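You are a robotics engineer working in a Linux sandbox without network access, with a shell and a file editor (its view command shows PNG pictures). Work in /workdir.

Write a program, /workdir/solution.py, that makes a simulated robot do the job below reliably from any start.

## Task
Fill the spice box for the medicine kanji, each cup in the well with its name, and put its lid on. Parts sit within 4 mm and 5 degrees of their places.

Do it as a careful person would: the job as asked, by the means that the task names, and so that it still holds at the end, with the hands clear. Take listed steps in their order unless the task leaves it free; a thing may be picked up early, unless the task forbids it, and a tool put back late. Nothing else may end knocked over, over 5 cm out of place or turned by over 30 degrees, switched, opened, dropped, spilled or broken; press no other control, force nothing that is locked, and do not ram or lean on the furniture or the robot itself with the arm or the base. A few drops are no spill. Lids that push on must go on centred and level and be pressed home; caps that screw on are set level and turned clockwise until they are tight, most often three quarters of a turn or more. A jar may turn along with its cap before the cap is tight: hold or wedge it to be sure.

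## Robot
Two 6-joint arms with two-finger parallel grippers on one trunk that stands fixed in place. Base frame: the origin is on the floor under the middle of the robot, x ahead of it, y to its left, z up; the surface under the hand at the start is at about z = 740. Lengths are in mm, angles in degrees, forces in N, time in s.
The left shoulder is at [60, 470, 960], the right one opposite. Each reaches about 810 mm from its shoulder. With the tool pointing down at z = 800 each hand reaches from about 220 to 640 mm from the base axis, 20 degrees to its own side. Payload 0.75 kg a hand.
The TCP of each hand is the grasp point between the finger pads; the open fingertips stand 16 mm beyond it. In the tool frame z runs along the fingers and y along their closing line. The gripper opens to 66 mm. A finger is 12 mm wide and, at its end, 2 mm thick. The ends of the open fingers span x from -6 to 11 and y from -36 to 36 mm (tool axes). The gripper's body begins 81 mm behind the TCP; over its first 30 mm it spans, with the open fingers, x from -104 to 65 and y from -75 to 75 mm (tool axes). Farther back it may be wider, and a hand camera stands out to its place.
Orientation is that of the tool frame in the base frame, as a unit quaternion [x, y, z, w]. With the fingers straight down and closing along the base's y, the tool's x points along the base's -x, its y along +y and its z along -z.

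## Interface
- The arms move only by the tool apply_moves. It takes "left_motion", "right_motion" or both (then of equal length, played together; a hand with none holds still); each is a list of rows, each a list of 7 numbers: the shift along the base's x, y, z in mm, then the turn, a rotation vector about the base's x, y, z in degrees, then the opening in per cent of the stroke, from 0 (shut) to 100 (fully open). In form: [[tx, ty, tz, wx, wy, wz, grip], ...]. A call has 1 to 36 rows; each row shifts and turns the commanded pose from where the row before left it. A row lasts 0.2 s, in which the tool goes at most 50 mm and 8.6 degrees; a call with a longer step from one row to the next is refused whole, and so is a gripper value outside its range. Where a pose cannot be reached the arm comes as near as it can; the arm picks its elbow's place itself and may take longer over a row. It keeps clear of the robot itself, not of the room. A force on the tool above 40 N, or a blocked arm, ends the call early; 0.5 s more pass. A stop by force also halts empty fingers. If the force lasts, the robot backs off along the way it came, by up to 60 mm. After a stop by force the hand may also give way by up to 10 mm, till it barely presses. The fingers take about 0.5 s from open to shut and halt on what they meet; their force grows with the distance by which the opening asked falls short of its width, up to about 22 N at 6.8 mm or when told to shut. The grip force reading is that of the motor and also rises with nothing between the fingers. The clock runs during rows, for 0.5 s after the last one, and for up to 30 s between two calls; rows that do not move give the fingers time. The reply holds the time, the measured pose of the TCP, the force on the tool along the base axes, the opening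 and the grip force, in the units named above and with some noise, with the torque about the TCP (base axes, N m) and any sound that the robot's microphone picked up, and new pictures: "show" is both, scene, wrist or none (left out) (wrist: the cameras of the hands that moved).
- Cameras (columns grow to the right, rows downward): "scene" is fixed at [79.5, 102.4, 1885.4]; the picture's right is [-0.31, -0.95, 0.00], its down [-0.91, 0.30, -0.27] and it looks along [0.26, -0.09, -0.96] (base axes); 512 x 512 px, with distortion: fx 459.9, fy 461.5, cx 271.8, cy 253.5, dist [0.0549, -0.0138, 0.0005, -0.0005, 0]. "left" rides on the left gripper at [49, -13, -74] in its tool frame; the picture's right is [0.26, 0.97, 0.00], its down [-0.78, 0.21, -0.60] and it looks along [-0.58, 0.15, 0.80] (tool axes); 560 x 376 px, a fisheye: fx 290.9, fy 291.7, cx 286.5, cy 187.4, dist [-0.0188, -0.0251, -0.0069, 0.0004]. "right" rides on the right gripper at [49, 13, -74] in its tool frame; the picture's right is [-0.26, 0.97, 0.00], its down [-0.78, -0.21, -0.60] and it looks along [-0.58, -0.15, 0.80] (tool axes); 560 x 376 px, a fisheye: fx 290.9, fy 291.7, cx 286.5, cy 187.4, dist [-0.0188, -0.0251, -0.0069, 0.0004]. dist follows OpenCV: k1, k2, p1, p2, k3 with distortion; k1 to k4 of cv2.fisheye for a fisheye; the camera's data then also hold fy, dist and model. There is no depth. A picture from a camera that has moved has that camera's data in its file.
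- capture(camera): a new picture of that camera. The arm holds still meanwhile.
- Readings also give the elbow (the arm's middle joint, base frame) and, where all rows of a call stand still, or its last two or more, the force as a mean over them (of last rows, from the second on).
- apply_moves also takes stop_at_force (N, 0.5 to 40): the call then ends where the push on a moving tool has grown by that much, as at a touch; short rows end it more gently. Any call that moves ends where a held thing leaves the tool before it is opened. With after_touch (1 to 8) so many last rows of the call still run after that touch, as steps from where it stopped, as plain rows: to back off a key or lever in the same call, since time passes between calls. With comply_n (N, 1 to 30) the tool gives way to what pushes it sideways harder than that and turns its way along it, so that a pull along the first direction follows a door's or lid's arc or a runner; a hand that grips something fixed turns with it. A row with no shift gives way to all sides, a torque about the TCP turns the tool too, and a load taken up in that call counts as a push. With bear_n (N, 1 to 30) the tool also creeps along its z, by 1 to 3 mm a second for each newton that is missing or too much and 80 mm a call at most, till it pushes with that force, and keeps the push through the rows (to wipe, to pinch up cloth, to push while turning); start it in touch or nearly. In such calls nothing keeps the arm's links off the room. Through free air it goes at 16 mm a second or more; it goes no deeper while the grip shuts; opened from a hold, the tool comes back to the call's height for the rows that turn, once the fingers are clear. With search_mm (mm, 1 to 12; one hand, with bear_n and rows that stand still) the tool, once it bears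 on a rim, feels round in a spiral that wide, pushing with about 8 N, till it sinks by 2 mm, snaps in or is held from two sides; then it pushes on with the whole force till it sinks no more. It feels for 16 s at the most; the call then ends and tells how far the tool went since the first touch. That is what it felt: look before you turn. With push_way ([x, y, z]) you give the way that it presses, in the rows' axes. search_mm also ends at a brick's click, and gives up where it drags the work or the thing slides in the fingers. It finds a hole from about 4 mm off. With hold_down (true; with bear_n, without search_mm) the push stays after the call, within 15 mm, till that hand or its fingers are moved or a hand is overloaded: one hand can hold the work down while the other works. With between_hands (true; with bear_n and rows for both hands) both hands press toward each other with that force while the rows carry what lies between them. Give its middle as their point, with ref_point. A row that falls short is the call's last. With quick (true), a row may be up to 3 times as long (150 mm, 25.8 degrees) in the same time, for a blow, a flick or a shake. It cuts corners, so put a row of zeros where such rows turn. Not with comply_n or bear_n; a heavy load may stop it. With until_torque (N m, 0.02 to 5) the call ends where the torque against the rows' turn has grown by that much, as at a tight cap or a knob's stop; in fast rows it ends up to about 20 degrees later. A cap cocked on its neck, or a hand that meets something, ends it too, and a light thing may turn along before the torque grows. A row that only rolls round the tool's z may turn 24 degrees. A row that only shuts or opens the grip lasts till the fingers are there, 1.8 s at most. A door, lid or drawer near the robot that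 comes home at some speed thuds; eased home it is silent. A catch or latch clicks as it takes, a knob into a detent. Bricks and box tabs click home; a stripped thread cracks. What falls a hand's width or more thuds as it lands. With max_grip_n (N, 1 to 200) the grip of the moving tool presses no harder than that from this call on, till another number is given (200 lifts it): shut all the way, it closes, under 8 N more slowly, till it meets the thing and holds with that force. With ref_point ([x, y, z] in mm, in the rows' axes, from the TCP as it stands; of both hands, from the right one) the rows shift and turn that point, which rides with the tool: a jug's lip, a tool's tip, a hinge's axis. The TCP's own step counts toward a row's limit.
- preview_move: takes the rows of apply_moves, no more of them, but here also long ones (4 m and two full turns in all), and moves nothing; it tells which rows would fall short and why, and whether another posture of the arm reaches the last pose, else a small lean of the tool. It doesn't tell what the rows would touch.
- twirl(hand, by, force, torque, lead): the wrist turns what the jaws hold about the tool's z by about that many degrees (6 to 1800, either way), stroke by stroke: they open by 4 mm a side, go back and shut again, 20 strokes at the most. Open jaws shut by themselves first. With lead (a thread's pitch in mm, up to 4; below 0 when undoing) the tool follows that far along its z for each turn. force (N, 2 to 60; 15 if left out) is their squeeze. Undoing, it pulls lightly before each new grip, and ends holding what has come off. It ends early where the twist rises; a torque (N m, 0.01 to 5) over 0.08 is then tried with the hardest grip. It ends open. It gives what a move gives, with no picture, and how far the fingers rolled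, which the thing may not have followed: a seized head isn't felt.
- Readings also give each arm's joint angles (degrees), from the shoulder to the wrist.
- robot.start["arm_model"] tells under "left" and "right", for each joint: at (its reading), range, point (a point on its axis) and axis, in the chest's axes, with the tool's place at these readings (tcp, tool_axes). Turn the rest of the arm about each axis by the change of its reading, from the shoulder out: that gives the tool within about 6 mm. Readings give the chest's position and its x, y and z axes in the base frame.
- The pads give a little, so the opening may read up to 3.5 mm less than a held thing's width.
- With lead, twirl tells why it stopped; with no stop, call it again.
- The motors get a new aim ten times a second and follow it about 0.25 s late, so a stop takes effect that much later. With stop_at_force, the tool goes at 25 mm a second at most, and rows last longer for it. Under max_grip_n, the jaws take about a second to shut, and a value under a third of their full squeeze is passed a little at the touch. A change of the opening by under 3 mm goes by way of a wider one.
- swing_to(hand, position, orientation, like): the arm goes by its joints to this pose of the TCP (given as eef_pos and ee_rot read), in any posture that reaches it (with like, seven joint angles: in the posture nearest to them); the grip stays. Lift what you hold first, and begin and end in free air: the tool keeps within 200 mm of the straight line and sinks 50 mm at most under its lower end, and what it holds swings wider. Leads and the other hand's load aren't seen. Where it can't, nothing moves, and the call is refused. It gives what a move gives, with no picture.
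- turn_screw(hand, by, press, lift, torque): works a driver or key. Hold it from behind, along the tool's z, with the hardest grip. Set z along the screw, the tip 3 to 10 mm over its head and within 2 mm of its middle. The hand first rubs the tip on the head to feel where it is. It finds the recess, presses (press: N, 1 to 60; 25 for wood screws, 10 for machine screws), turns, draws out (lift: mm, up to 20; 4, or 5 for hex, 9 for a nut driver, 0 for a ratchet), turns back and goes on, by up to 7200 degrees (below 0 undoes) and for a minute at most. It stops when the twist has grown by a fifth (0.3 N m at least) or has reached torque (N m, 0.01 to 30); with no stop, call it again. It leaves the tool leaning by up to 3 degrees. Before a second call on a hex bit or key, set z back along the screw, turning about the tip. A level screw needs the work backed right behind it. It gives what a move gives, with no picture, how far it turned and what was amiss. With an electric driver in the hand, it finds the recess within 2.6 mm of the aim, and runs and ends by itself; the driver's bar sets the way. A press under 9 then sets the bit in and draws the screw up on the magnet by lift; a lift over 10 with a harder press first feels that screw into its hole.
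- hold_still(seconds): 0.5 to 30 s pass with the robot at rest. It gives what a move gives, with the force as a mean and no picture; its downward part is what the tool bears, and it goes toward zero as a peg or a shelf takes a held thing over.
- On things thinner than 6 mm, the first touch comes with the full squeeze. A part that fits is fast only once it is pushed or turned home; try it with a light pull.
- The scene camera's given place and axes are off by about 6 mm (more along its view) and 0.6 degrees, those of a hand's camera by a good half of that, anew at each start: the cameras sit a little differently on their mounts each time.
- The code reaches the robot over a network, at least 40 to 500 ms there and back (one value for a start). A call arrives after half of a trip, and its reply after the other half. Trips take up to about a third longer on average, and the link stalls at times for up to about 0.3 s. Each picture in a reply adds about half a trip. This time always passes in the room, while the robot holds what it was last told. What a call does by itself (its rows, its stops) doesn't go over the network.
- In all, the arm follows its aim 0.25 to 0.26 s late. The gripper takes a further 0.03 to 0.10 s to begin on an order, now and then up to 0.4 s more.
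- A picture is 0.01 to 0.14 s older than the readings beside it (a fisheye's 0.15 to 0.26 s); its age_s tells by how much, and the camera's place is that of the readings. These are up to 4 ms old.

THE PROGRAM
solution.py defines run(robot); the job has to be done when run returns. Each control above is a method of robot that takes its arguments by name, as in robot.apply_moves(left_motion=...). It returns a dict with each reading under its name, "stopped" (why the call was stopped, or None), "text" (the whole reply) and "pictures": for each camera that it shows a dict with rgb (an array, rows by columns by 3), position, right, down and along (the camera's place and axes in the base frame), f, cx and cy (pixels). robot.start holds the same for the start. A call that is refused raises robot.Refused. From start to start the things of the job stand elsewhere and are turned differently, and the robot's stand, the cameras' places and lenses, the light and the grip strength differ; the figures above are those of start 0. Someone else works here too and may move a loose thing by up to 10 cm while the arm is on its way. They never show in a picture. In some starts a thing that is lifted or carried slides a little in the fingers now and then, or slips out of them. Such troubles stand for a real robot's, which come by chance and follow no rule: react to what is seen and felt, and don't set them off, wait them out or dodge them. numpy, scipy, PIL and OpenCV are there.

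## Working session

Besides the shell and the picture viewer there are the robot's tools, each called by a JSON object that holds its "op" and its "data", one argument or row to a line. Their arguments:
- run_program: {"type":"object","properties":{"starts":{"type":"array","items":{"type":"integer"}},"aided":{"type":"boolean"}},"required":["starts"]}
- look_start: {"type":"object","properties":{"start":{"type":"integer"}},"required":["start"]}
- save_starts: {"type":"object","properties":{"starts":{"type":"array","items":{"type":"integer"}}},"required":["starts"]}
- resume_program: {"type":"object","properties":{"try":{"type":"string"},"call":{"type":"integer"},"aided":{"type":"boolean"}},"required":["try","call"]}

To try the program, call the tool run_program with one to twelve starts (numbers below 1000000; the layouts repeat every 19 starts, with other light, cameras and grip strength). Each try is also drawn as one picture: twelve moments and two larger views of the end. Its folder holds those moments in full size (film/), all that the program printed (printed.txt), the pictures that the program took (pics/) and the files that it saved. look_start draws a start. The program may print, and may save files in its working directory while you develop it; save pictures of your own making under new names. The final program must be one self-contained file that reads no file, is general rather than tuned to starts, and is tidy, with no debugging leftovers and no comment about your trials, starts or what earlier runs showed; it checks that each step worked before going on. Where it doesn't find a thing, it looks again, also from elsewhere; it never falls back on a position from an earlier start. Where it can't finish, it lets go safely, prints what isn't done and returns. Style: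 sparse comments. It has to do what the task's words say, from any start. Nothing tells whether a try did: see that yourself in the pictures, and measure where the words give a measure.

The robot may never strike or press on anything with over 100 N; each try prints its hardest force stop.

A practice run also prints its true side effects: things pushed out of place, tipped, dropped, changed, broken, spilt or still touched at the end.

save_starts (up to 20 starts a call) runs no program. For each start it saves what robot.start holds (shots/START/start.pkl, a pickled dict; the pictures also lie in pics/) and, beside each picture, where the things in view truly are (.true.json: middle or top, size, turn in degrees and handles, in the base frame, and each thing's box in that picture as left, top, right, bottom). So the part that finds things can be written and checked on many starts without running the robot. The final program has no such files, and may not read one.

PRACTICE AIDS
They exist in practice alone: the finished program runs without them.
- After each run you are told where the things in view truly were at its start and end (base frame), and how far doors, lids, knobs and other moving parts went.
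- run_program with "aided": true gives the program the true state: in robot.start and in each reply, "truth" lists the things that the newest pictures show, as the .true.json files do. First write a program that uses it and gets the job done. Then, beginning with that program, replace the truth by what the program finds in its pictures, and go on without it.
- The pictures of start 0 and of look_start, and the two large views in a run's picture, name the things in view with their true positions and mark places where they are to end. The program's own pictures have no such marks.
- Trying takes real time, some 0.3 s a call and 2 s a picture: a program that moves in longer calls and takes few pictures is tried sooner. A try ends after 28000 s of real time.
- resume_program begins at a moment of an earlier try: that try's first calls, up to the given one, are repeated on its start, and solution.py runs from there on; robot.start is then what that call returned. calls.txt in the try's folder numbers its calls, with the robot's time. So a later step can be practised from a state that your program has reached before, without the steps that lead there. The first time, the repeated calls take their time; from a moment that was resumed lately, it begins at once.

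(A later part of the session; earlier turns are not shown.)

```bash
cd /workdir; cat src/c_arm.py src/d_world.py
```

```text
# ---------------------------------------------------------------- arms

class Arm:
    """One arm. Poses are true ones: the readings corrected by what its camera has shown."""

    JOINTS = [0, 1, 3, 4, 5, 6]
    PLAY = np.array([0.2, 0.55, 0.35, 0, 0, 0])
    NOTICE = np.array([0.1, 0.3, 0.5, 0, 0, 0])

    def __init__(self, robot, name):
        self.robot, self.name, self.side = robot, name, 1 if name == "left" else -1
        model, chest = robot.start["arm_model"][name], np.array(robot.start["chest position"])
        self.rest, self.limits = np.array(model["at"])[self.JOINTS], np.array(model["range"])[self.JOINTS]
        self.axes = unit(np.array(model["axis"])[self.JOINTS])
        self.pivots = np.array(model["point"])[self.JOINTS] + chest
        self.rest_pos, self.rest_rot = np.array(model["tcp"]) + chest, turn(turned(np.array(model["tool_axes"]).T))
        self.shoulder = self.pivots[1]
        self.span = norm(np.diff(self.pivots[[1, 2, 4]], axis=0)).sum()
        self.wrist = (self.rest_pos - self.pivots[4]) @ self.rest_rot
        self.camera, self.offsets = np.array([49.0, -13.0 * self.side, -74.0]), np.zeros(6)
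        self.mount_shift, self.mount_rot = np.zeros(3), np.eye(3)
        self.way, self.grip, self.parked = np.ones(6), 100.0, False
        self.read(robot.start)
        self.came_from = self.pos

    def forward(self, joints):
        rot, shift, axes, pivots = np.eye(3), np.zeros(3), [], []
        for axis, pivot, joint in zip(self.axes, self.pivots, turn(self.axes * (joints - self.rest)[:, None])):
            axes.append(rot @ axis)
            pivots.append(rot @ pivot + shift)
            rot, shift = rot @ joint, rot @ (pivot - joint @ pivot) + shift
        return rot @ self.rest_pos + shift, rot @ self.rest_rot, np.array(axes), np.array(pivots)

    def inverse(self, pos, rot, joints):
        for _ in range(40):
            here, facing, axes, pivots = self.forward(joints)
            miss = np.r_[pos - here, 3 * turned(rot @ facing.T)]
            if abs(miss).max() < 0.005:
                break
            jac = np.vstack([np.radians(np.cross(axes, here - pivots)).T, 3 * axes.T])
            step = np.linalg.solve(jac.T @ jac + 1e-3 * np.eye(6), jac.T @ miss)
            joints = joints + step / max(1, abs(step).max() / 20)
        return joints

    def spare_reach(self, pos, rot):
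        return self.span - norm(pos - rot @ self.wrist - self.shoulder)

    def bearing(self, point):
        return heading(point[:2] - self.shoulder[:2])

    def swing(self, pos, rot):
        """How far the hand is turned from facing away from the shoulder."""
        return (heading(rot[:, 1]) - self.bearing(pos) + 90) % 360 - 180

    def read(self, reply):
        self.reply, self.width = reply, reply[self.name + "_width"]
        rot = Rotation.from_quat(reply[self.name + "_ee_rot"]).as_matrix()
        seed = np.array(reply[self.name + "_joint angles"])[self.JOINTS]
        self.joints = self.inverse(np.array(reply[self.name + "_eef_pos"]), rot, seed)

    @property
    def pos(self):
        return self.forward(self.joints + self.offsets)[0]

    @property
    def rot(self):
        return self.forward(self.joints + self.offsets)[1]

    @property
    def holding(self):
        return self.grip == 0 and self.width > 15

    def drive(self, path, still=1, show="none", **options):
        """Follow joint angles row by row; a joint that turns back is first sent across its friction."""
        last, commands, self.came_from = self.joints, [self.joints + self.way * self.PLAY], self.pos
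        for joints in path:
            back = (last - joints) * self.way > self.NOTICE
            self.way = np.where(back, -self.way, self.way)
            last = np.where((joints - last) * self.way > 0, joints, last)
            commands.append(joints + self.way * self.PLAY)
        poses, rows = [self.forward(command)[:2] for command in commands], []
        for (pos0, rot0), (pos1, rot1) in zip(poses, poses[1:]):
            step = np.r_[pos1 - pos0, turned(rot1 @ rot0.T)]
            n = int(max(norm(step[:3]) / 49, norm(step[3:]) / 8.5)) + 1
            rows += [[*map(float, step / n), self.grip]] * n
        rows += [[0.0] * 6 + [self.grip]] * still
        while rows:
            part, rows = rows[:36], rows[36:]
            try:
                self.read(self.robot.apply_moves(**{self.name + "_motion": part}, show="none" if rows else show, **options))
            except self.robot.Refused as refusal:
                raise Trouble(f"a move was refused: {refusal}") from None
            if self.reply["stopped"]:
                raise Trouble(f"the {self.name} arm {self.reply['stopped']}")
            if self.grip == 0 and not self.holding:
                raise Trouble(f"the {self.name} hand is empty")

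    def move(self, *poses, step=40.0, **options):
        """Go in straight lines through poses (place, turn)."""
        here, facing, path = self.pos, self.rot, [self.joints + self.offsets]
        for pos, rot in poses:
            twist = turned(rot @ facing.T)
            n = int(np.ceil(max(norm(pos - here) / step, norm(twist) / 7) - 1e-6))
            for u in np.arange(1, n + 1) / n:
                path.append(self.inverse(here + u * (pos - here), turn(u * twist) @ facing, path[-1]))
            here, facing = pos, rot
        self.drive(np.array(path)[1:] - self.offsets, **options)

    def route(self, pos, rot):
        """Poses that lead to this one over the things on the table, and in front of the tall ones behind."""
        start, end = (at_height(point, max(point[2], CLEAR)) for point in (self.pos, pos))
        ends = [(start, self.rot), (end, rot)]
        between = [(np.r_[FRONT, point[1:]], facing) for point, facing in ends if point[0] > FRONT and abs(start[1] - end[1]) > 100]
        if abs(self.swing(start, self.rot) - self.swing(end, rot)) > 150:
            halfway = (start + end) / 2
            between = [(np.r_[min(halfway[0], FRONT), halfway[1:]], hand_rot(self.bearing(halfway), 5))]
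        return [ends[0], *between, ends[1], (pos, rot)]

    def reaches(self, pos, rot):
        """Whether the elbow and the wrist both stay bent at this pose."""
        wrist = pos - rot @ self.wrist - self.shoulder
        upper, lower = norm(np.diff(self.pivots[[1, 2, 4]], axis=0))
        bend = np.arccos(min((wrist @ wrist + lower ** 2 - upper ** 2) / (2 * lower * norm(wrist)), 1))
        forearm = turn(np.degrees(bend) * unit(np.cross(UP, wrist))) @ unit(wrist)
        return self.spare_reach(at_height(pos, CLEAR), rot) > 12 and np.cross(forearm, rot[:, 2]) @ unit(np.cross(UP, wrist)) > 0.38

    def above(self, goal, rot, height):
        """A point of the slanted line down to goal along which all big joints keep turning one way."""
        out = unit(at_height(goal - self.shoulder, 0))
        slant = out * np.clip(0.02 + self.spare_reach(goal, rot) / 600, 0, 0.3) + 0.15 * self.side * np.cross(UP, out)
        sideways = slant @ rot[:, 1]
        return goal + height * (UP + slant + (np.clip(sideways, -0.14, 0.14) - sideways) * rot[:, 1])

    def hover(self, goal, rot, height):
        """Look from a point of that line, reached from above."""
        self.move((self.above(goal, rot, height + 20), rot), step=25, still=0)
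        return self.look((self.above(goal, rot, height), rot), step=12)

    def come_down(self, goal, rot):
        """Close in on goal step by step; stop where the hand meets something."""
        for share in (0.5, 0.6, 1.0):
            self.move((self.pos + share * (goal - self.pos), rot), step=12)
            if self.reply[self.name + "_contact_force"][2] > 7:
                print('  met', self.pos - goal, self.reply[self.name + "_contact_force"])  #D
                return
        if 3 < norm(goal - self.pos) < 8:
            print('  again', self.pos - goal)  #D
            self.move((goal, rot))

    def set_grip(self, width, **options):
        self.grip = float(np.clip(100 * width / OPEN, 0, 100))
        self.drive([], still=2, **options)

    def viewpoint(self, target, swing, lean, distance, slant=24):
        """A pose in reach from which the camera has target slant degrees off the fingers' line."""
        sight = distance * turn([0, -slant, 0])[:, 2]
        for lean in np.arange(lean, max(lean, 44) + 1, 2):
            rot = hand_rot(self.bearing(target) + swing, lean)
            pos = target - rot @ (self.camera + sight)
            if self.spare_reach(pos, rot) > 15:
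                break
        return pos, rot

    def swung(self, pose, angle):
        """A pose turned about the arm's first axis."""
        return turn(UP * angle) @ (pose[0] - self.shoulder) + self.shoulder, turn(UP * angle) @ pose[1]

    def shoot(self, *poses, **options):
        self.move(*poses, still=2 if poses else 1, show="wrist", **options)
        return Shot(self.reply["pictures"][self.name], self.joints, self.width)

    def look(self, *poses, **options):
        return self.view(self.shoot(*poses, **options))

    def camera_error(self, joints, offsets, mount_rot):
        """The turn and shift from where the camera is said to be to where it is."""
        pos, rot = self.forward(joints)[:2]
        true_pos, true_rot = self.forward(joints + offsets)[:2]
        change = true_rot @ mount_rot @ rot.T
        return change, true_pos + true_rot @ self.mount_shift - change @ pos

    def view(self, shot):
        view = View(shot.picture)
        change, shift = self.camera_error(shot.joints, self.offsets, self.mount_rot)
        view.pos, view.rot = change @ view.pos + shift, change @ view.rot
        pos, rot = self.forward(shot.joints + self.offsets)[:2]
        for hull in finger_hulls(shot.width):
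            view.hide(hull @ rot.T + pos)
        return view

    def find_mount(self, shots):
        """Find how the camera sits from the open fingers, which stay dark in all its pictures."""
        light = np.sort([shot.picture["rgb"].max(2) for shot in shots], 0)[-2:].mean(0)
        view = View(dict(shots[0].picture, rgb=np.dstack([np.clip(light, 60, 170)] * 3)))
        pos, rot = self.forward(shots[0].joints)[:2]
        view.pos, view.rot = (view.pos - pos) @ rot, rot.T @ view.rot
        model, ticks = finger_edges(OPEN), np.arange(-10.0, 11.0)
        shifts = np.stack(np.meshgrid(ticks, ticks, ticks), -1).reshape(-1, 3)
        uv, normals = view.project(model[:, :3] + shifts[:, None]), view.outline(model[:, :3], model[:, 3:])[1]
        sides = [sample(view.tones[..., 0], uv + way * normals).sum(1) for way in (2.5, -2.5)]
        best = shifts[abs(sides[0] - sides[1]).argmax()]
        fit = view.fit(lambda eye: model, best, np.eye(3), [4] * 3 + [0.3] * 3)
        self.mount_shift, self.mount_rot = -fit.pos @ fit.rot, fit.rot.T
        return fit.quality > 0.7

    def sighting(self, shot, fit):
        """A fit of the box as the uncorrected readings place it, with its weights."""
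        change, shift = self.camera_error(shot.joints, self.offsets, self.mount_rot)
        cov = fit.cov + np.diag([0.5] * 3 + [0.15] * 3) ** 2
        return shot.joints, (fit.pos - shift) @ change, change.T @ fit.rot, np.linalg.cholesky(np.linalg.inv(cov)).T

    def calibrate(self, sightings):
        """Fit the joints' offsets so that all sightings show one level box; returns its pose and the worst miss."""
        def poses(x):
            for joints, pos, rot, weights in sightings:
                change, shift = self.camera_error(joints, x[:6], self.mount_rot)
                yield change @ pos + shift, change @ rot, weights

        def misses(x):
            rows = []
            for pos, rot, weights in poses(x):
                wells = np.round((heading(rot[:, 0]) - x[8]) / 60)
                twist = turned(rot @ turn(-UP * (x[8] + 60 * wells)))
                rows.append(weights @ np.r_[pos - at_height(x[6:8], BOX_TOP), twist])
            return np.concatenate(rows + [x[:6] / [0.8, 0.8, 0.8, 2, 2, 3]])

        pos, rot, _ = next(poses(self.offsets))
        fit = least_squares(misses, np.r_[self.offsets, pos[:2], heading(rot[:, 0])], max_nfev=12)
        self.offsets = fit.x[:6]
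        return at_height(fit.x[6:8], BOX_TOP), turn(UP * fit.x[8]), abs(fit.fun[:-6]).max()


# ---------------------------------------------------------------- finding things

class Cup:
    """A standing cup, with how badly it fits each spice: from afar under each colour cast, and close up."""

    def __init__(self, top, costs):
        self.top, self.costs, self.close = top, costs, np.zeros(len(SPICES))


def name_cups(cups, names):
    """The best match of names to cups, all under one colour cast."""
    columns, options = [list(SPICES).index(name) for name in names], []
    costs = np.reshape([cup.costs + cup.close for cup in cups], (-1, len(CASTS), len(SPICES)))
    for index, cast in enumerate(CASTS):
        cost = np.hstack([costs[:, index, columns].T, np.full((len(names), len(names)), 20.0)])
        rows, cols = linear_sum_assignment(cost)
        match = {names[row]: cups[col] for row, col in zip(rows, cols) if col < len(cups)}
        options.append((norm(cast / 0.07) ** 2 + cost[rows, cols].sum(), match))
    return min(options, key=lambda option: option[0])[1]


def spot_cups(views, box):
    """Whatever looks like a cup standing beside the box in several views."""
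    grid = level_grid(np.array([450.0, 130.0, CUP_TOP]), (280, 560), 1.5)
    maps, weights = [], []
    for view in views:
        seen = cv2.blur(view.sees(grid).astype(np.float32), (35, 35))
        maps.append(view.rings(grid, CUP_R))
        weights.append((seen > 0.7) * seen * ((view.pos[2] - CUP_TOP) / norm(grid - view.pos)) ** 3)
    score = sum(cv2.dilate(rings, np.ones((7, 7))) * weight for rings, weight in zip(maps, weights))
    score = cv2.blur(score / (sum(weights) + 0.03), (5, 5))
    score *= (norm(grid - at_height(box, CUP_TOP)) > BOX_R + 15) & (grid[..., 0] < 695)
    cups = []
    while score.max() > 0.42 and len(cups) < 16:
        row, col = np.unravel_index(score.argmax(), score.shape)
        patch, seen = np.s_[max(row - 5, 0):row + 6, max(col - 5, 0):col + 6], []
        for view, rings, weight in zip(views, maps, weights):
            top = grid[patch].reshape(-1, 3)[rings[patch].argmax()]
            trust, costs = weight[row, col] * max(rings[patch].max(), 0) ** 2, spice_costs(view, top)
            if trust > 0 and costs is not None:
                seen.append((top, costs, trust))
        if seen:
            tops, costs, trusts = zip(*seen)
            doubt = 40 * max(0.65 - score[row, col], 0)
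            cups.append(Cup(np.average(tops, 0, trusts), np.average(costs, 0, trusts) + doubt))
            cups[-1].score = round(float(score[row, col]), 2)  #D
        score[norm(grid - grid[row, col]) < 1.7 * CUP_R] = 0
    return cups


def flat_places(views, cups):
    """A grid of places, and at each the height of the bare table or tray if a cup could stand there."""
    grid = level_grid(np.array([400.0, 0.0, TABLE + 2]), 240, 3.0)
    wood, tray = np.zeros((2, *grid.shape[:2]))
    for view in views:
        free = view.free.copy()
        for top in cups:
            view.hide(cylinder(top, CUP_R + 4, CUP_H))
        red, green, blue = np.moveaxis(sample(view.rgb, view.project(grid)), -1, 0)
        seen, view.free = view.sees(grid), free
        wood += seen & (red > 1.15 * green) & (green > 1.15 * blue) & (red > 90)
        tray += seen & (red < 1.15 * green) & (red < 1.35 * blue) & (green > 130)
    wood, tray = (wood > 0) & (wood >= tray / 2), tray > 2 * wood
    for top in cups:
        under = norm(grid - at_height(top, grid[0, 0, 2])) < CUP_R + 14
        around = ndimage.binary_dilation(under, iterations=3) & ~under
        (tray if tray[around].sum() > wood[around].sum() else wood)[under] = True
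    rooms = [3.0 * ndimage.distance_transform_edt(ndimage.binary_closing(kind, iterations=2)) for kind in (wood, tray)]
    grid[..., 2] = np.where(rooms[1] > rooms[0], TABLE + 4, TABLE)
    return grid.reshape(-1, 3), np.maximum(rooms[0], rooms[1] - 8).ravel() - CUP_R



def guess_strays(views, site, floor):
    """The best guesses (middle, axis) for a cup in any pose near site, with its lowest point at floor."""
    axes = np.array([tipped(*slant)[:, 2] for slant in SLANTS])
    ring, end = circle(np.zeros(3), CUP_R, 20), np.r_[CUP_H / 2 * UP, 0, 0, 0]
    model = np.vstack([ring + end, ring[ring[:, 0] > 1] - end] + [segment(ring[i, :3] - end[:3], ring[i, :3] + end[:3], 6) for i in (5, 15)])
    lifts, guesses = (resting_height(axes) - 27)[:, None] * UP, []
    for middle in level_grid(at_height(site, floor + 27), 78, 39).reshape(-1, 3):
        grid, total, weight = level_grid(middle, 21, 3).reshape(-1, 3), 0.0, 0.5
        for view, maps in views:
            facing = axes * np.where(axes @ (view.pos - middle) > 0, 1, -1)[:, None]
            side = unit(np.cross(facing, view.pos - middle))
            frames = np.stack([np.cross(side, facing), side, facing], 1)
            uv, normals = view.outline(model[:, :3] @ frames + middle + lifts[:, None], model[:, 3:] @ frames)
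            bins = np.round(np.arctan2(normals[..., 1], normals[..., 0]) * 12 / np.pi).astype(int) % 12
            stride = [1, view.free.shape[1]]
            pixels = (np.round(view.project(grid)).astype(int) @ stride)[:, None, None] \
                + np.round(uv - view.project(middle)).astype(int) @ stride
            seen = view.free.take(pixels[:, ::4, ::2], mode="clip").mean((1, 2)) * view.sees(grid)
            total = total + maps.take(pixels + bins * view.free.size, mode="clip").mean(2) * (seen > 0.5)[:, None]
            weight = weight + (seen * (seen > 0.5))[:, None]
        cell, k = np.unravel_index((total / weight).argmax(), total.shape)
        guesses.append(((total / weight).max(), grid[cell] + lifts[k], axes[k]))
    return [guess[1:] for guess in sorted(guesses, key=lambda guess: -guess[0])[:5]]


def lettering(view, middle, rot):
    """Summed grain and count of samples at the foot, the waist and the top of a cup's wall."""
    heights = np.arange(-20, 20.1, 0.5)
    wall = (circle(np.zeros(3), CUP_R, 120)[:, None, :3] + heights[:, None] * UP) @ rot.T + middle
    out = circle(np.zeros(3), 1, 120)[:, None, :3] @ rot.T
    seen = (view.sees(wall) & ((unit(view.pos - wall) * out).sum(2) > 0.45))[:, 2:-2]
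    light = np.log(sample(view.rgb, view.project(wall)).mean(2) + 10)
    grain, heights = abs(light[:, 4:] - 2 * light[:, 2:-2] + light[:, :-4]) * seen, heights[2:-2]
    return np.array([(grain[:, band].sum(), seen[:, band].sum()) for band in (heights < -7, abs(heights) < 4, heights > 7)])


def fit_stray(view, middle, axis, box, spread=(2, 2, 1.5, 2, 2, 2), reaches=(5, 3, 2, 2)):
    rot = axis_rot(axis)

    def contour(eye):
        edges = barrel_edges(eye)
        points = edges[:, :3] @ rot.T + middle
        sunk = (points[:, 2] < BOX_TOP - 2) & (norm((points - box)[:, :2]) < STEP_R)
        return edges if sunk.sum() > len(edges) - 20 else edges[~sunk]

    return view.fit(contour, middle, rot, spread, reaches, 90)


def could_lie(middle, axis, box, box_rot):
    """Whether a cup in this pose keeps out of the box's wood, and has something under it."""
    core = (cylinder(middle + 17 * axis, CUP_R - 6, 34, axis_rot(axis)) - box) @ box_rot
    hollow = (norm((core[:, None] - WELLS)[..., :2]).min(1) < WELL_R) & (core[:, 2] > -WELL_DEPTH)
    inside = (norm(core[:, :2]) < STEP_R + 3) & (core[:, 2] < 0) & ~hollow
    afloat = middle[2] - resting_height(axis) > TABLE + 16 and norm((middle - box)[:2]) > BOX_R + 20 and axis[2] < 0.98
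    return not inside.any() and not afloat


def find_stray(views, site, box, box_rot):
    """The best fit of a cup in any pose near site. Its labels, next to the mouth, tell which way up it is."""
    mapped, best = [(view, view.edge_maps()) for view in views], (0.0, site, UP)
    for floor in TABLE + np.array([2, 14, 27, 40, 49, 59]):
        for middle, axis in guess_strays(mapped, site, floor):
            for options in (((4, 4, 3, 6, 6, 6), (7, 5, 4, 3)), ()):
                fits = [fit_stray(view, middle, axis, box, *options) for view in views]
                qualities = np.array([fit.quality for fit in fits])
                middle = np.average([fit.pos for fit in fits], 0, qualities ** 2 + 1e-6)
                axis = unit(np.average([fit.rot[:, 2] for fit in fits], 0, qualities ** 2 + 1e-6))
            grain, count = sum(lettering(view, middle, axis_rot(axis)) for view in views).T
            foot, waist, top = grain / (count + 200)
            labelled = np.clip((abs(top - foot) - waist) / 0.04, 0, 1)
            merit = 0.5 * qualities.mean() + 0.5 * np.sort(qualities)[-2] + 0.25 * labelled
            merit -= 0.3 * (not could_lie(middle, axis, box, box_rot))
            if merit > best[0]:
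                best = merit, middle, axis if top > foot or axis[2] > 0.8 else -axis
                note('merit', q=qualities, l=(foot, waist, top))  #D
    return best
```

```bash
cd /workdir; cat src/e_job.py
```

```text
# ---------------------------------------------------------------- the job

class Job:
    def __init__(self, robot):
        self.left, self.right = self.arms = Arm(robot, "left"), Arm(robot, "right")
        self.box, self.box_rot = np.array([420.0, -80.0, BOX_TOP]), np.eye(3)
        self.box_seen, self.table_views, self.flat, self.front = False, [], None, 0.0
        self.cups, self.filled = {}, {}
        self.lid_home, self.covered = None, False
        self.active, self.put_back = self.right, None
        self.lost_at, self.empty_places, self.vain_searches = self.box, [], 0

    def use(self, arm):
        """Get the other arm out of this one's way."""
        for other in self.arms:
            if other is not arm and not other.parked:
                self.active = other
                other.move(*other.route(np.array([320.0, 380.0 * other.side, 980.0]), hand_rot(-20 * other.side, 0)))
                other.parked = True
        if arm:
            arm.parked, self.active = False, arm

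    def persist(self, step, done, tries, failure):
        """Repeat a step, clearing up after each mishap, till it is done."""
        for _ in range(tries):
            if not attempt(step):
                self.recover()
            if done():
                return
        raise GiveUp(failure)

    def recover(self):
        """Put back what the hand still holds, open it and lift it clear."""
        arm = self.active
        if self.put_back:
            # A fall is noticed late: it lies some way back.
            way = arm.came_from - arm.pos
            self.lost_at = arm.pos + unit(way) * min(norm(way), 140)
        for _ in range(2):
            if arm.holding and self.put_back:
                attempt(self.put_back)
        self.put_back = None
        attempt(arm.set_grip, OPEN)
        attempt(arm.move, (at_height(arm.pos, max(arm.pos[2], CLEAR)), arm.rot))

    # The box, and the arms' calibration on it

    def well(self, index):
        return self.box + self.box_rot @ WELLS[index]

    def glimpse_box(self, arm):
        for swing in (0, -22, 22):
            shot = arm.shoot(*arm.route(*arm.swung(arm.viewpoint(self.box, 0, -5, 320), swing)))
            score, pos, _ = search_box(arm.view(shot), self.box, 200, pitches=(-4, -2, 0, 2, 4))
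            note('glimpse', arm=arm.name, score=score, pos=pos)  #D
            if score > 0.45:
                return at_height(pos, BOX_TOP), shot
        raise Trouble("the box was not found")

    def study_box(self, arm):
        """Calibrate an arm on several pictures of the box. Returns the box's pose and the pictures."""
        self.use(arm)
        arm.offsets = np.zeros(6)
        near, first = self.glimpse_box(arm)
        middle, shots, sightings = arm.viewpoint(near, 0, 5, 270, 17), [first], []
        for pose in (arm.swung(middle, 12), arm.viewpoint(near, 30, 5, 230), arm.viewpoint(near, 0, 25, 210),
                     arm.viewpoint(near, -30, 10, 230), arm.swung(middle, -12)):
            shots.append(arm.shoot(*arm.route(*pose)))
            note('cal', arm=arm.name)  #D
        if not arm.find_mount(shots):
            raise Trouble(f"the {arm.name} fingers were not made out")
        for shot in shots:
            view = arm.view(shot)
            _, pos, rot = search_box(view, near, 30, pitches=(0,) if sightings else (-4, -2, 0, 2, 4))
            fit = view.fit(box_edges, pos, rot, [15] * 3 + [6] * 3, (10, 8, 6, 4, 3, 2, 2), 100)
            print('cal', arm.name, round(fit.quality, 2), fit.pos)  #D
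            if fit.quality > 0.6:
                sightings.append(arm.sighting(shot, fit))
                near, facing, worst = arm.calibrate(sightings)
        if len(sightings) < 5 or worst > 5:
            raise Trouble(f"the {arm.name} camera's pictures of the box do not agree")
        print('cal', arm.offsets, worst, arm.mount_shift)  #D
        return near, facing, shots

    def set_up(self):
        """Calibrate both arms, bring them into one frame, and read which well is which."""
        self.box, rot, right_shots = self.study_box(self.right)
        seen, _, left_shots = self.study_box(self.left)
        sweeps = np.radians([np.cross(UP, self.box - self.right.shoulder), -np.cross(UP, seen - self.left.shoulder)])
        angles = np.linalg.solve(sweeps[:, :2].T, (seen - self.box)[:2])
        if norm(angles) > 4:
            self.use(self.right)
            if norm(self.glimpse_box(self.right)[0] - self.box) > 15:
                raise Trouble("the box was moved meanwhile")
        for arm, angle in zip((self.right, self.left), angles):
            arm.offsets[0] += angle * arm.axes[0, 2]
        self.box, rot = self.right.swung((self.box, rot), angles[0])
        matches = np.zeros(6)
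        self.table_views = [self.right.view(shot) for shot in right_shots]
        for view in self.table_views + [self.left.view(shot) for shot in left_shots]:
            fit = view.fit(box_edges, self.box, rot, [5] * 3 + [2] * 3, least=100)
            if fit.quality > 0.6:
                matches += [label_match(view, fit.pos, fit.rot @ turn(UP * 60 * k)) for k in range(6)]
        if np.diff(np.sort(matches))[-1] < 5:
            raise Trouble("the wells' labels were not made out")
        self.box_rot, self.box_seen = rot @ turn(UP * 60 * matches.argmax()), True
        print('box', self.box, heading(self.box_rot[:, 0]), angles, matches)  #D
        for arm in self.arms: note('calibrated', arm=arm.name, offsets=arm.offsets, mount_shift=arm.mount_shift, mount_rot=arm.mount_rot, box=self.box, yaw=heading(self.box_rot[:, 0]))  #D

    def track_box(self, view, half=0):
        """Correct the box's pose; where it is not as expected, search within half of there."""
        def fit_from(pos, rot, spread):
            return view.fit(lambda eye: box_edges(eye, self.filled), pos, rot, spread, (10, 7, 5, 3, 2, 2), 60)

        fit = fit_from(at_height(self.box, BOX_TOP), level(self.box_rot), [3, 3, 2.5, 0.5, 0.5, 0.7])
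        if half and fit.quality < 0.6:
            yaws = heading(self.box_rot[:, 0]) + np.arange(-27, 28, 3)
            other = fit_from(*search_box(view, self.box, half, yaws, self.filled)[1:], [5, 5, 3, 0.5, 0.5, 3])
            print('  box searched %.2f %.2f' % (fit.quality, other.quality))  #D
            fit = other if other.quality > fit.quality + 0.05 else fit
        print('  box q %.2f' % fit.quality, fit.pos - self.box, turned(fit.rot @ level(self.box_rot).T), np.sqrt(np.diag(fit.cov))[:3])  #D
        note('box', fit=tuple(fit), filled=self.filled, arm=self.active.name)  #D
        self.box_seen = fit.quality > 0.5
        if self.box_seen:
            self.box, self.box_rot = fit.pos, fit.rot
        return self.box_seen

    def find_box(self):
        arm = self.right
        self.use(arm)
        for swing, distance in ((0, 230), (0, 320), (-20, 320), (20, 320)):
            view = arm.look(*arm.route(*arm.swung(arm.viewpoint(self.box, 0, 5, distance), swing)))
            if self.track_box(view, distance / 2):
                return
        raise Trouble("the box was not found")

    # Finding the cups

    def rename(self, cups):
        self.cups = name_cups(cups, [name for name in SPICES if name not in ORDER[:len(self.filled)]])

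    def tops(self, but=None):
        return [cup.top for cup in self.cups.values() if cup is not but]

    def overlook(self, arm):
        self.use(arm)
        views = []
        for bearing, radius in ((-45, 470), (-28, 490), (-12, 490), (4, 460), (5, 290), (-25, 270), (-55, 290)):
            pos = at_height(arm.shoulder + turn(UP * bearing * arm.side) @ [radius, 0, 0], TABLE + 250)
            views.append(arm.look(*arm.route(pos, hand_rot(bearing * arm.side, -12))))
            note('survey', arm=arm.name)  #D
        return views

    def survey(self, views):
        cups = []
        for cup in spot_cups(views, self.box):
            known = [other for other in self.cups.values() if norm(other.top - cup.top) < 15 and other.close.any()]
            if known:
                cup.costs, cup.close = known[0].costs, known[0].close
            if known or all(norm(place - cup.top) > 15 for place in self.empty_places):
                cups.append(cup)
        self.rename(cups)
        print('cups', {name: (cup.top[:2].round().tolist(), cup.score) for name, cup in self.cups.items()}, len(cups))  #D
        self.flat = flat_places(views + self.table_views, self.tops())
        self.front = min([self.box[0] - BOX_R + CUP_R] + [top[0] for top in self.tops()])

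    def locate(self, name):
        views = []
        for arm in self.arms:
            views += self.overlook(arm)
            self.survey(views)
            if name in self.cups:
                return
        self.rescue(name)

    def see_cup(self, name, view, half):
        cup = self.cups[name]
        fit = search_cup(view, cup.top, half)
        print('  cup q %.2f' % fit.quality, fit.pos - cup.top, fit.pos[2].round(1), turned(fit.rot))  #D
        note('cup', arm=self.active.name, name=name, fit=tuple(fit))  #D
        if fit.quality < 0.6 or abs(fit.pos[2] - cup.top[2]) > 12:
            self.lost_at = self.cups.pop(name).top
            self.empty_places.append(self.lost_at)
            raise Trouble(f"the {name} cup is not where it was")
        cup.top = fit.pos

    def identify(self, name, view):
        cup = self.cups[name]
        costs = close_costs(view, cup.top)
        print('  close', costs[list(SPICES).index(name)].round(1), np.sort(costs)[:2])  #D
        cup.close = np.minimum(costs - costs.min(), 40)
        self.rename(list(self.cups.values()))
        if self.cups.get(name) is not cup:
            raise Trouble(f"this is not the {name} cup")

    # Moving the cups

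    def facing(self, arm, point, lean, others):
        """The hand's turn at a cup's place that leaves the fingers most room; None if it is out of reach."""
        swings = np.arange(-40, 41, 5)
        rots = [hand_rot(arm.bearing(point) + swing, lean) for swing in swings]
        fingers = point + np.array([[42 * rot[:, 1], -42 * rot[:, 1]] for rot in rots])
        gaps = norm((fingers[:, :, None] - np.reshape(others, (-1, 3)))[..., :2]) - CUP_R
        costs = np.clip(16 - gaps, 0, None).sum((1, 2)) + (swings / 15) ** 2
        return next((rots[i] for i in costs.argsort() if arm.reaches(point, rots[i])), None)

    def plan(self, cup, goal):
        """An arm that can take this cup to goal at one lean, and the hand's turn at both ends."""
        others = self.tops(cup) + [self.well(index) for index in self.filled]
        for lean in (12, 15, 8, 18, 4, 21, 0, 24, 27):
            for arm in self.arms:
                rots = [self.facing(arm, at_height(point, CUP_TOP), lean, others) for point in (cup.top, goal)]
                if all(rot is not None for rot in rots):
                    print('  plan', arm.name, lean)  #D
                    return arm, *rots
        return None

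    def free_places(self, but=None):
        """Flat places for a cup, with the room to spare at each."""
        places, room = self.flat
        margin = np.minimum(room - 4, norm((places - self.box)[:, :2]) - BOX_R - CUP_R - 15)
        for top in self.tops(but):
            margin = np.minimum(margin, norm((places - top)[:, :2]) - 2 * CUP_R - 17)
        good = (margin > 0) & (places[:, 0] > max(270, self.front - 25))
        return places[good], margin[good]

    def relay_place(self, cup):
        """A free flat place that both arms reach."""
        places, margin = self.free_places(cup)
        far = np.max([norm((places - arm.shoulder)[:, :2]) for arm in self.arms], 0)
        if not (far < 665).any():
            self.cups = {}
            raise Trouble("there is no free place to hand a cup over")
        return places[(np.minimum(margin, 15) - 0.1 * np.maximum(far - 590, 0) - 100 * (far > 665)).argmax()]

    def pick(self, arm, name, rot):
        """Take a cup by its top; returns its pose in the hand."""
        self.use(arm)
        cup = self.cups[name]
        view = arm.look(*arm.route(cup.top - rot @ (arm.camera + 150 * turn([0, -24, 0])[:, 2]), rot))
        self.see_cup(name, view, 32)
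        self.identify(name, view)
        sink = PINCH_DEPTH * UP + rot @ PINCH
        self.see_cup(name, arm.hover(cup.top - sink, rot, 37), 12)
        arm.come_down(cup.top - sink, rot)
        print('  grasp', (arm.pos - cup.top + sink) @ turn(UP * arm.bearing(arm.pos)))  #D
        if norm(arm.pos - cup.top + sink) > 5:
            raise Trouble(f"the hand did not get round the {name} cup")
        self.lost_at = self.cups.pop(name).top
        arm.set_grip(0)
        note('grasped', arm=arm.name, name=name, top=cup.top)  #D
        print('  width', arm.width)  #D
        if not 42 < arm.width < 53:
            raise Trouble(f"the {name} cup was not gripped")
        held, home = ((cup.top - arm.pos) @ arm.rot * [1, 0, 1], arm.rot.T), cup.top - CUP_H * UP
        self.put_back = lambda: self.set_down(arm, name, cup, held, home, rot)
        return held

    def see_held(self, arm, view, held):
        """The held cup's pose in the hand, or None."""
        def fit_from(slide, tip):
            rot = turn(tip * arm.rot[:, 1]) @ arm.rot @ held[1]
            pos = arm.pos + arm.rot @ held[0] - slide * UP + PINCH_DEPTH * (rot - arm.rot @ held[1])[:, 2]
            return view.fit(cup_edges, pos, rot, [2, 2, 3, 2, 2, 0.1], (10, 7, 5, 3, 2, 2), 100)

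        fit = fit_from(0, 0)
        if fit.quality < 0.66:
            fit = best_of(fit_from(slide, tip) for slide in (0, 5, 10, 15) for tip in (-20, -10, 0, 10, 20))
            print('  held searched')  #D
        now = (fit.pos - arm.pos) @ arm.rot, arm.rot.T @ fit.rot
        print('  held q %.2f' % fit.quality, now[0], now[0] - held[0], turned(now[1] @ held[1].T), arm.width)  #D
        note('held', arm=arm.name, fit=tuple(fit), before=held)  #D
        view.hide(cylinder(fit.pos, CUP_R + 1, CUP_H, fit.rot))
        return now if fit.quality > 0.5 else None

    def let_go(self, arm):
        arm.set_grip(2 * CUP_R + 8)
        arm.move((arm.pos + 35 * UP, arm.rot), step=10, still=0)
        arm.grip, self.put_back = 100.0, None

    def set_down(self, arm, name, cup, held, place, rot):
        held = self.see_held(arm, arm.look(*arm.route(at_height(hand_for(place, rot, held), CLEAR), rot)), held) or held
        rot = upright(rot, held)
        goal = hand_for(place, rot, held)
        arm.move((arm.above(goal, rot, 25), rot), step=15)
        arm.move((arm.above(goal, rot, 8), rot), step=12)
        arm.move((goal - 6 * UP, rot), step=4)
        print('  set down', arm.pos - goal)  #D
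        cup.top = at_height(arm.pos + arm.rot @ held[0], place[2] + CUP_H)
        self.cups[name] = cup
        self.let_go(arm)

    def insert(self, arm, index, held, rot):
        def hand_at(depth):
            return hand_for(self.well(index) - depth * UP, rot, held)

        def depth():
            return (hand_at(0) - arm.pos)[2]

        aside = at_height(hand_at(0), CLEAR) - unit(at_height(rot[:, 2] - rot[:, 0], 0)) * (110 * norm(rot[:2, 2]) + 5)
        view = arm.look(*arm.route(*arm.swung((aside, rot), 7.5 * arm.side)))
        held = self.see_held(arm, view, held)
        if not held:
            raise Trouble("the cup does not sit well in the hand")
        if not self.track_box(view, 110) or arm.spare_reach(at_height(hand_at(0), CLEAR), rot) < 3:
            raise Trouble("the box is not where it was")
        for _ in range(4):
            rot = upright(rot, held)
            view = arm.hover(hand_at(-2), rot, 25)
            held = self.see_held(arm, view, held) or held
            if not self.track_box(view) and not self.track_box(view, 110):
                raise Trouble("the box is not where it was")
            if norm((hand_at(0) - arm.pos)[:2]) > 20:
                arm.move((at_height(arm.pos, CLEAR), rot))
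                continue
            note('hover', arm=arm.name, index=index, box=self.box, rot=self.box_rot)  #D
            arm.come_down(hand_at(-2), rot)
            B = turn(UP * arm.bearing(arm.pos))  #D
            print('  entry', (arm.pos - hand_at(-2)) @ B, turned(arm.rot @ rot.T))  #D
            note('entry', arm=arm.name, index=index)  #D
            arm.move((hand_at(9), rot), step=4)
            print('  depth', (arm.pos - hand_at(0)) @ B, arm.reply[arm.name + '_contact_force'])  #D
            if depth() < 5:
                ring = circle(hand_at(depth()), 2.0, 8)[:, :3]
                arm.move(*[(pos, rot) for pos in ring], (hand_at(depth()), rot))
                print('  wiggled', (arm.pos - hand_at(0)) @ B, arm.reply[arm.name + '_contact_force'])  #D
            if depth() >= 5:
                break
            arm.move((arm.pos + 45 * UP, rot), step=10)
        else:
            raise Trouble("the cup did not go into its well")
        room = hand_at(0)[2] - 20.5 - self.well(index)[2]
        arm.move((hand_at(min(room, WELL_DEPTH + 2)), rot), step=4)
        print('  bottom', room.round(1), (arm.pos - hand_at(0)) @ B, arm.reply[arm.name + '_contact_force'])  #D
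        self.let_go(arm)
        if not self.check_seat(arm, index):
            self.lost_at = self.well(index)
            raise Trouble("the cup does not sit in its well")

    def check_seat(self, arm, index):
        for swing in (0, 30):
            view = arm.look(*arm.route(*arm.viewpoint(self.well(index), swing, 5, 190)))
            self.filled[index] = WELLS[index] + SEATED * UP
            self.track_box(view, 110)
            fit = view.fit(rim_edges, self.well(index) + SEATED * UP, np.eye(3), [2, 2, 2, 1, 1, 0.1], (5, 3, 2, 2))
            off = (fit.pos - self.box) @ self.box_rot - self.filled[index]
            print('  seated q %.2f' % fit.quality, off, turned(fit.rot))  #D
            note('seated', arm=arm.name, index=index, fit=tuple(fit))  #D
            if fit.quality > 0.55 and norm(off[:2]) < 3.5 and off[2] < 5:
                self.filled[index], self.empty_places = self.filled[index] + at_height(off, 0), []
                return True
        del self.filled[index]
        return False

    def bring_cup(self, index):
        """One leg of a cup's way: into its well or, where no arm reaches both, to a place between the arms."""
        name = ORDER[index]
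        print(name)  #D
        if not self.box_seen:
            self.find_box()
        if name not in self.cups:
            return self.locate(name)
        cup = self.cups[name]
        plan = self.plan(cup, self.well(index))
        if plan:
            arm, start, end = plan
            return self.insert(arm, index, self.pick(arm, name, start), end)
        place = self.relay_place(cup)
        print('  relay', place)  #D
        plan = self.plan(cup, place)
        if not plan:
            del self.cups[name]
            raise Trouble(f"the {name} cup is out of reach")
        arm, start, end = plan
        self.set_down(arm, name, cup, self.pick(arm, name, start), place, end)
```

```bash
cd /workdir; cat src/f_rescue.py src/g_lid.py src/h_run.py
```

```text
    # A cup that has fallen

    def nearest_arm(self, point):
        return min(self.arms, key=lambda arm: norm((point - arm.shoulder)[:2]) - 60 * (arm is self.active))

    def look_round(self, site, spread, distance):
        """Look for a stray cup from three sides, with the known cups left out."""
        arm, views = self.nearest_arm(site), []
        self.use(arm)
        for swing, lean in ((-spread, 10), (0, -15), (spread, 10)):
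            view = arm.look(*arm.route(*arm.viewpoint(site, swing, lean, distance, 28)))
            note('near', arm=arm.name)  #D
            tops = self.tops() + [self.box + self.box_rot @ top for top in self.filled.values()]
            for top, fit in [(top, search_cup(view, top, 12)) for top in tops]:
                view.hide(cylinder(fit.pos if fit.quality > 0.5 else top, CUP_R + 1, CUP_H if norm((top - self.box)[:2]) > BOX_R else SEATED), 2)
            views.append(view)
        found = find_stray(views, site, self.box, self.box_rot)
        print('  stray', site[:2], '%.2f' % found[0], found[1], round(tilt_of(found[2])), round(heading(found[2])))  #D
        note('stray', site=site, found=found, tops=tops, box=self.box)  #D
        return found

    def search_stray(self, name):
        """Search outwards from where the cup was lost; a doubtful find is looked at again."""
        def within_sight(point):
            return np.clip(point, [270, -500, CUP_TOP - 20], [620, 700, CUP_TOP + 20])

        sites = level_grid(np.array([445.0, 100.0 - 65 * self.vain_searches, 0]), (135, 540), 135).reshape(-1, 3)
        sites = sorted([self.lost_at, *sites], key=lambda site: norm((site - self.lost_at)[:2]))
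        for site in sites:
            merit, middle, axis = self.look_round(within_sight(at_height(site, 0)), 45, 215)
            if 0.57 < merit < 0.95:
                first = middle
                merit, middle, axis = self.look_round(within_sight(first), 60, 195)
                merit += 0.27 if norm(middle - first) < 20 else 0.13
            if merit >= 0.95:
                return middle, axis
        self.vain_searches, self.empty_places = self.vain_searches + 1, []
        raise (Trouble if self.vain_searches < 2 else GiveUp)(f"the {name} cup was not found")

    def crowding(self, pos, rot):
        """How deep the open hand would reach into the things round it."""
        points = HAND[:, :3] @ rot.T + pos
        things = [np.r_[top, CUP_R] for top in self.tops()] + [np.r_[self.box, BOX_R], np.r_[pos[:2], TABLE + 5, 1000]]
        things = np.array(things + [np.r_[self.box + self.box_rot @ top, CUP_R] for top in self.filled.values()])
        depth = np.minimum(things[:, 3] + 2 - norm((points[:, None] - things[:, :3])[..., :2]), things[:, 2] + 4 - points[:, 2:])
        depth = np.maximum(depth.max(1), points[:, 0] - max(FRONT + 60, pos[0] + 50))
        return np.maximum(depth, 0) @ HAND[:, 3]

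    def plan_rescue(self, middle, axis):
        """A grip across a tipped cup from which a lean of the hand brings it near enough to upright."""
        tilt, options = tilt_of(axis), []
        for arm in self.arms:
            towards = (heading(axis) - arm.bearing(middle) + 180) % 360 - 180
            for swing in [np.clip(towards, -160, 160)] if tilt > 8 else range(-90, 91, 15):
                for lean in range(-30, 26, 5):
                    rot = hand_rot(arm.bearing(middle) + swing, lean)
                    if not arm.reaches(middle, rot):
                        continue
                    left = tilt + lean - 45
                    cost = (max(left, 0) / 10) ** 2 + 30 * (left > 36) + ((tilt + lean) / 40) ** 2 + (lean / 30) ** 2
                    cost += abs(towards - swing) / 5 * (tilt > 8) + abs(swing) / 100
                    for ahead in (-8, 0, 8, 13):
                        for aside in (-9, -5, 0, 5, 9):
                            offset = ahead * axis + aside * rot[:, 1] - rot @ PINCH
                            options.append((cost + self.crowding(middle + offset, rot) + abs(ahead - 3) / 8 + abs(aside) / 5, arm, offset, rot))
        if not options:
            raise Trouble("the fallen cup is out of reach")
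        best = min(options, key=lambda option: option[0])  #D
        print('  rescue plan %.1f' % best[0], best[1].name, best[2] @ best[3], best[1].swing(middle, best[3]).round(), tilt_of(-best[3][:, 2]).round(), self.crowding(middle + best[2], best[3]).round(1))  #D
        return min(options, key=lambda option: option[0])[1:]

    def rescue(self, name):
        middle, axis = self.search_stray(name)
        self.lost_at, index = middle, ORDER.index(name)
        if norm(middle - self.well(index) - (SEATED - CUP_H / 2) * UP) < 8 and self.check_seat(self.active, index):
            return
        arm, offset, rot = self.plan_rescue(middle, axis)
        self.use(arm)
        arm.move(*arm.route(middle + offset + 75 * UP, rot))
        view = arm.look((middle + offset + 55 * UP, rot), step=10)
        starts = level_grid(middle, 10, 2.5).reshape(-1, 3)
        fit = best_of(fit_stray(view, start, axis, self.box, (3, 3, 2, 3, 3, 3)) for start in starts)
        print('  stray q %.2f' % fit.quality, fit.pos - middle, fit.rot[:, 2] - axis)  #D
        note('strayhover', arm=arm.name, fit=tuple(fit))  #D
        if fit.quality < 0.4:
            raise Trouble(f"the fallen {name} cup is not where it was")
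        goal = fit.pos + offset
        arm.move((goal + 40 * UP, rot), step=8)
        arm.come_down(goal, rot)
        print('  stray grasp', arm.pos - goal, arm.reply[arm.name + '_contact_force'])  #D
        if arm.pos[2] - goal[2] > 8:
            raise Trouble(f"the hand did not get round the fallen {name} cup")
        arm.set_grip(0)
        print('  stray width', arm.width)  #D
        if not 42 < arm.width < 55:
            raise Trouble(f"the fallen {name} cup was not gripped")
        held = (fit.pos - arm.pos) @ arm.rot * [1, 0, 1], unit(axis @ arm.rot * [1, 0, 1])
        self.put_back = lambda: self.stand_up(arm, name, *held)
        self.stand_up(arm, name, *held)

    def stand_up(self, arm, name, middle, axis):
        """Set the held cup on a free place, so near to upright that it settles on its foot."""
        lean = np.clip(np.degrees(np.arctan2(-axis[0], -axis[2])), -10, 45)
        places, margins = self.free_places()
        options = []
        for place, margin in list(zip(places, margins))[::len(places) // 300 + 1]:
            for swing in (-110, -90, -70, 70, 90, 110) if lean > 15 else (-30, 0, 30):
                rot = hand_rot(arm.bearing(place) + swing, lean)
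                up = rot @ axis
                pos = place + resting_height(up) * UP + at_height(up, 0) * CUP_H * 0.6 - rot @ middle
                if arm.reaches(pos, rot):
                    cost = abs(norm((place - arm.shoulder)[:2]) - 450) / 40 + norm(pos - arm.pos) / 150 + abs(swing) / 100
                    options.append((cost + self.crowding(pos, rot) - 0.3 * min(margin, 25), place, pos, rot))
        if not options:
            raise Trouble("there is no free place for the cup")
        cost, place, pos, rot = min(options, key=lambda option: option[0])
        print('  stand up %.1f' % cost, place, lean.round(), arm.swing(pos, rot).round(), self.crowding(pos, rot).round(1), tilt_of(rot @ axis).round())  #D
        arm.move((at_height(arm.pos, max(arm.pos[2] + 40, CLEAR + 20)), arm.rot), step=20, still=0)
        arm.move(*arm.route(at_height(pos, CLEAR + 20), rot), (pos + 25 * UP, rot))
        arm.move((pos + 8 * UP, rot), step=8)
        arm.move((pos - 5 * UP, rot), step=4)
        print('  stood', arm.pos - pos, arm.reply[arm.name + '_contact_force'])  #D
        arm.set_grip(OPEN)
        self.put_back, self.empty_places = None, []
        self.cups[name] = Cup(place + CUP_H * UP, np.zeros((len(CASTS), len(SPICES))))
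        arm.move((arm.pos + 40 * UP, rot), step=10)

    # The lid

    def see_lid(self, view, guesses, least=0.6):
        fit = search_lid(view, guesses)
        print('  lid q %.2f' % fit.quality, fit.pos, fit.pos - self.box, turned(fit.rot))  #D
        note('lid', arm='right', fit=tuple(fit))  #D
        return fit if fit.quality > least else None

    def lid_guesses(self, spot, half):
        """The lid lies on the table or, once it has been moved, maybe on the box or leaning against it."""
        guesses = [(at_height(spot, TABLE), np.eye(3), half, 1)]
        if self.lid_home is not None:
            guesses += [(self.box + rise * UP, np.eye(3), 100, 4) for rise in (-STEP_H, 10)]
            guesses += [(self.box + turn(UP * way) @ [out, 0, rise], tipped(tilt, way), 45, 5)
                        for way in range(0, 360, 30) for out, rise, tilt in ((110, -6, 20), (180, -20, 12))]
        return guesses

    def find_lid(self):
        arm = self.right
        self.use(arm)
        spots = [arm.shoulder + turn(UP * bearing) @ [400, 0, 0] for bearing in (12, -15, 35)]
        if self.lid_home is not None:
            spots = [self.lost_at, self.box] + spots + [self.box + [-60, 130, 0]]
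        for spot in spots:
            view = arm.look(*arm.route(*arm.viewpoint(at_height(spot, BOX_TOP), 0, -10, 310, 28)))
            lid = self.see_lid(view, self.lid_guesses(spot, 230))
            if lid:
                view = arm.look(*arm.route(*arm.viewpoint(lid.pos + KNOB, 0, 5, 200)))
                lid = self.see_lid(view, [(lid.pos, lid.rot, 20, 3)]) or self.see_lid(view, self.lid_guesses(lid.pos, 110))
            if lid:
                return lid
        raise Trouble("the lid was not found")

    def lid_lean(self, lid):
        """The least lean of the hand that lets it carry the lid between here and the box."""
        arm = self.right
        for lean in range(5, 30, 2):
            ends = [(at_height(point, BOX_TOP + LID_CARRY + KNOB[2]), hand_rot(arm.bearing(point), lean))
                    for point in (lid.pos, self.box)]
            if all(arm.spare_reach(*end) > 35 for end in ends):
                return lean
        raise Trouble("the lid or the box is out of reach")

    def take_lid(self, lid, flat):
        """Take the lid by its knob. Returns where it hangs in the hand, and the hand's lean that keeps it level."""
        arm, lean = self.right, self.lid_lean(lid)
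        self.lost_at = lid.pos
        pos, tilt = (at_height(lid.pos, TABLE), np.eye(3)) if flat else lid[:2]
        rot = tilt @ hand_rot(arm.bearing(pos), lean)
        offset = tilt @ KNOB - rot @ KNOB_PINCH
        arm.move(*arm.route(arm.above(pos + offset, rot, 90), rot), still=0)
        lid = self.see_lid(arm.hover(pos + offset, rot, 55), [(pos, tilt, 20, 1 if flat else 2)], 0.47)
        if not lid:
            raise Trouble("the lid is not where it was")
        if flat:
            pos = at_height(lid.pos, np.clip(lid.pos[2], TABLE - 2, TABLE + 3))
        else:
            pos = lid.pos + (lid.rot - tilt) @ KNOB + UP
        arm.come_down(pos + offset, rot)
        print('  lid grasp', arm.pos - pos - offset, lean)  #D
        arm.set_grip(0)
        print('  lid width', arm.width, arm.pos - pos - offset)  #D
        if not 22 < arm.width < 32 or norm(arm.pos - pos - offset) > 7:
            raise Trouble("the lid's knob was not gripped")
        held = ((at_height(pos, TABLE) if flat else pos) - arm.pos) @ arm.rot * [1, 0, 1]
        self.put_back = lambda: self.lay_lid_down(held, lean)
        return held, lean

    def carry_lid(self, place, held, lean):
        """Bring the lid's rim to just over place. Returns the hand's pose with the rim there."""
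        arm, rot = self.right, hand_rot(self.right.bearing(place), lean)
        goal, height = place - rot @ held, BOX_TOP + LID_CARRY - (rot @ held)[2]
        lifted = at_height(arm.pos, max(height, arm.pos[2] + 30))
        arm.move((lifted, arm.rot), (lifted, hand_rot(arm.bearing(lifted), lean)),
                 (arm.above(goal, rot, height - goal[2]), rot), (arm.above(goal, rot, 40), rot), step=25)
        arm.come_down(goal + 3 * UP, rot)
        print('  lid entry', arm.pos - goal)  #D
        return goal, rot

    def leave_lid(self):
        arm = self.right
        arm.set_grip(OPEN)
        self.put_back, self.lost_at = None, arm.pos
        arm.move((arm.pos + 50 * UP, arm.rot), step=15)

    def lay_lid_down(self, held, lean):
        goal, rot = self.carry_lid(self.lid_home, held, lean)
        self.right.move((goal - 8 * UP, rot), step=4)
        self.leave_lid()

    def press_lid_on(self, held, lean):
        arm = self.right
        goal, rot = self.carry_lid(self.box, held, lean)
        arm.move((goal - (STEP_H + 6) * UP, rot), step=4)
        print('  lid down', arm.pos - goal, arm.reply['right_contact_force'])  #D
        arm.drive([], still=6, bear_n=10, push_way=[0, 0, -1])
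        print('  lid pressed', arm.pos - goal, arm.reply['right_contact_force'])  #D
        if arm.pos[2] > goal[2]:
            raise Trouble("the lid does not go down on the box")
        self.leave_lid()

    def lid_sits(self):
        """Whether the lid is centred, level and down on the box, as seen from two sides."""
        arm, seat, fits = self.right, at_height(self.box, BOX_TOP - STEP_H), []
        for swing in (-40, 40):
            view = arm.look(*arm.route(*arm.viewpoint(self.box + 20 * UP, swing, 15, 230)))
            fits.append(self.see_lid(view, [(seat, np.eye(3), 20, 3)]))
        if not any(fits):
            return False
        lid = best_of(filter(None, fits))
        print('  lid sits', lid.pos - seat, tilt_of(lid.rot[:, 2]).round(1))  #D
        return norm((lid.pos - seat)[:2]) < 5 and lid.pos[2] < seat[2] + 1.5 and tilt_of(lid.rot[:, 2]) < 1.6

    def cover(self):
        lid = self.find_lid()
        if lid.pos[2] > TABLE + 10:
            return self.lay_lid_down(*self.take_lid(lid, False))
        if self.lid_home is None:
            self.lid_home = at_height(lid.pos, TABLE)
        self.find_box()
        self.press_lid_on(*self.take_lid(lid, True))
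        self.covered = self.lid_sits()


def run(robot):
    np.set_printoptions(precision=1, suppress=True, linewidth=200)  #D
    job = Job(robot)
    try:
        job.persist(job.set_up, lambda: job.box_seen, 4, "the box was not made out")
        for index, name in enumerate(ORDER):
            job.persist(lambda: job.bring_cup(index), lambda: index in job.filled, 12, f"the {name} cup is not in its well")
        job.persist(job.cover, lambda: job.covered, 8, "the lid does not sit on the box")
        print("The box is filled and its lid is on.")
    except GiveUp as reason:
        left = [f"the {name} cup" for name in ORDER[len(job.filled):]] + ["the lid"]
        print(f"Stopped: {reason}. Not in place: {', '.join(left)}.")
    attempt(job.use, None)
```

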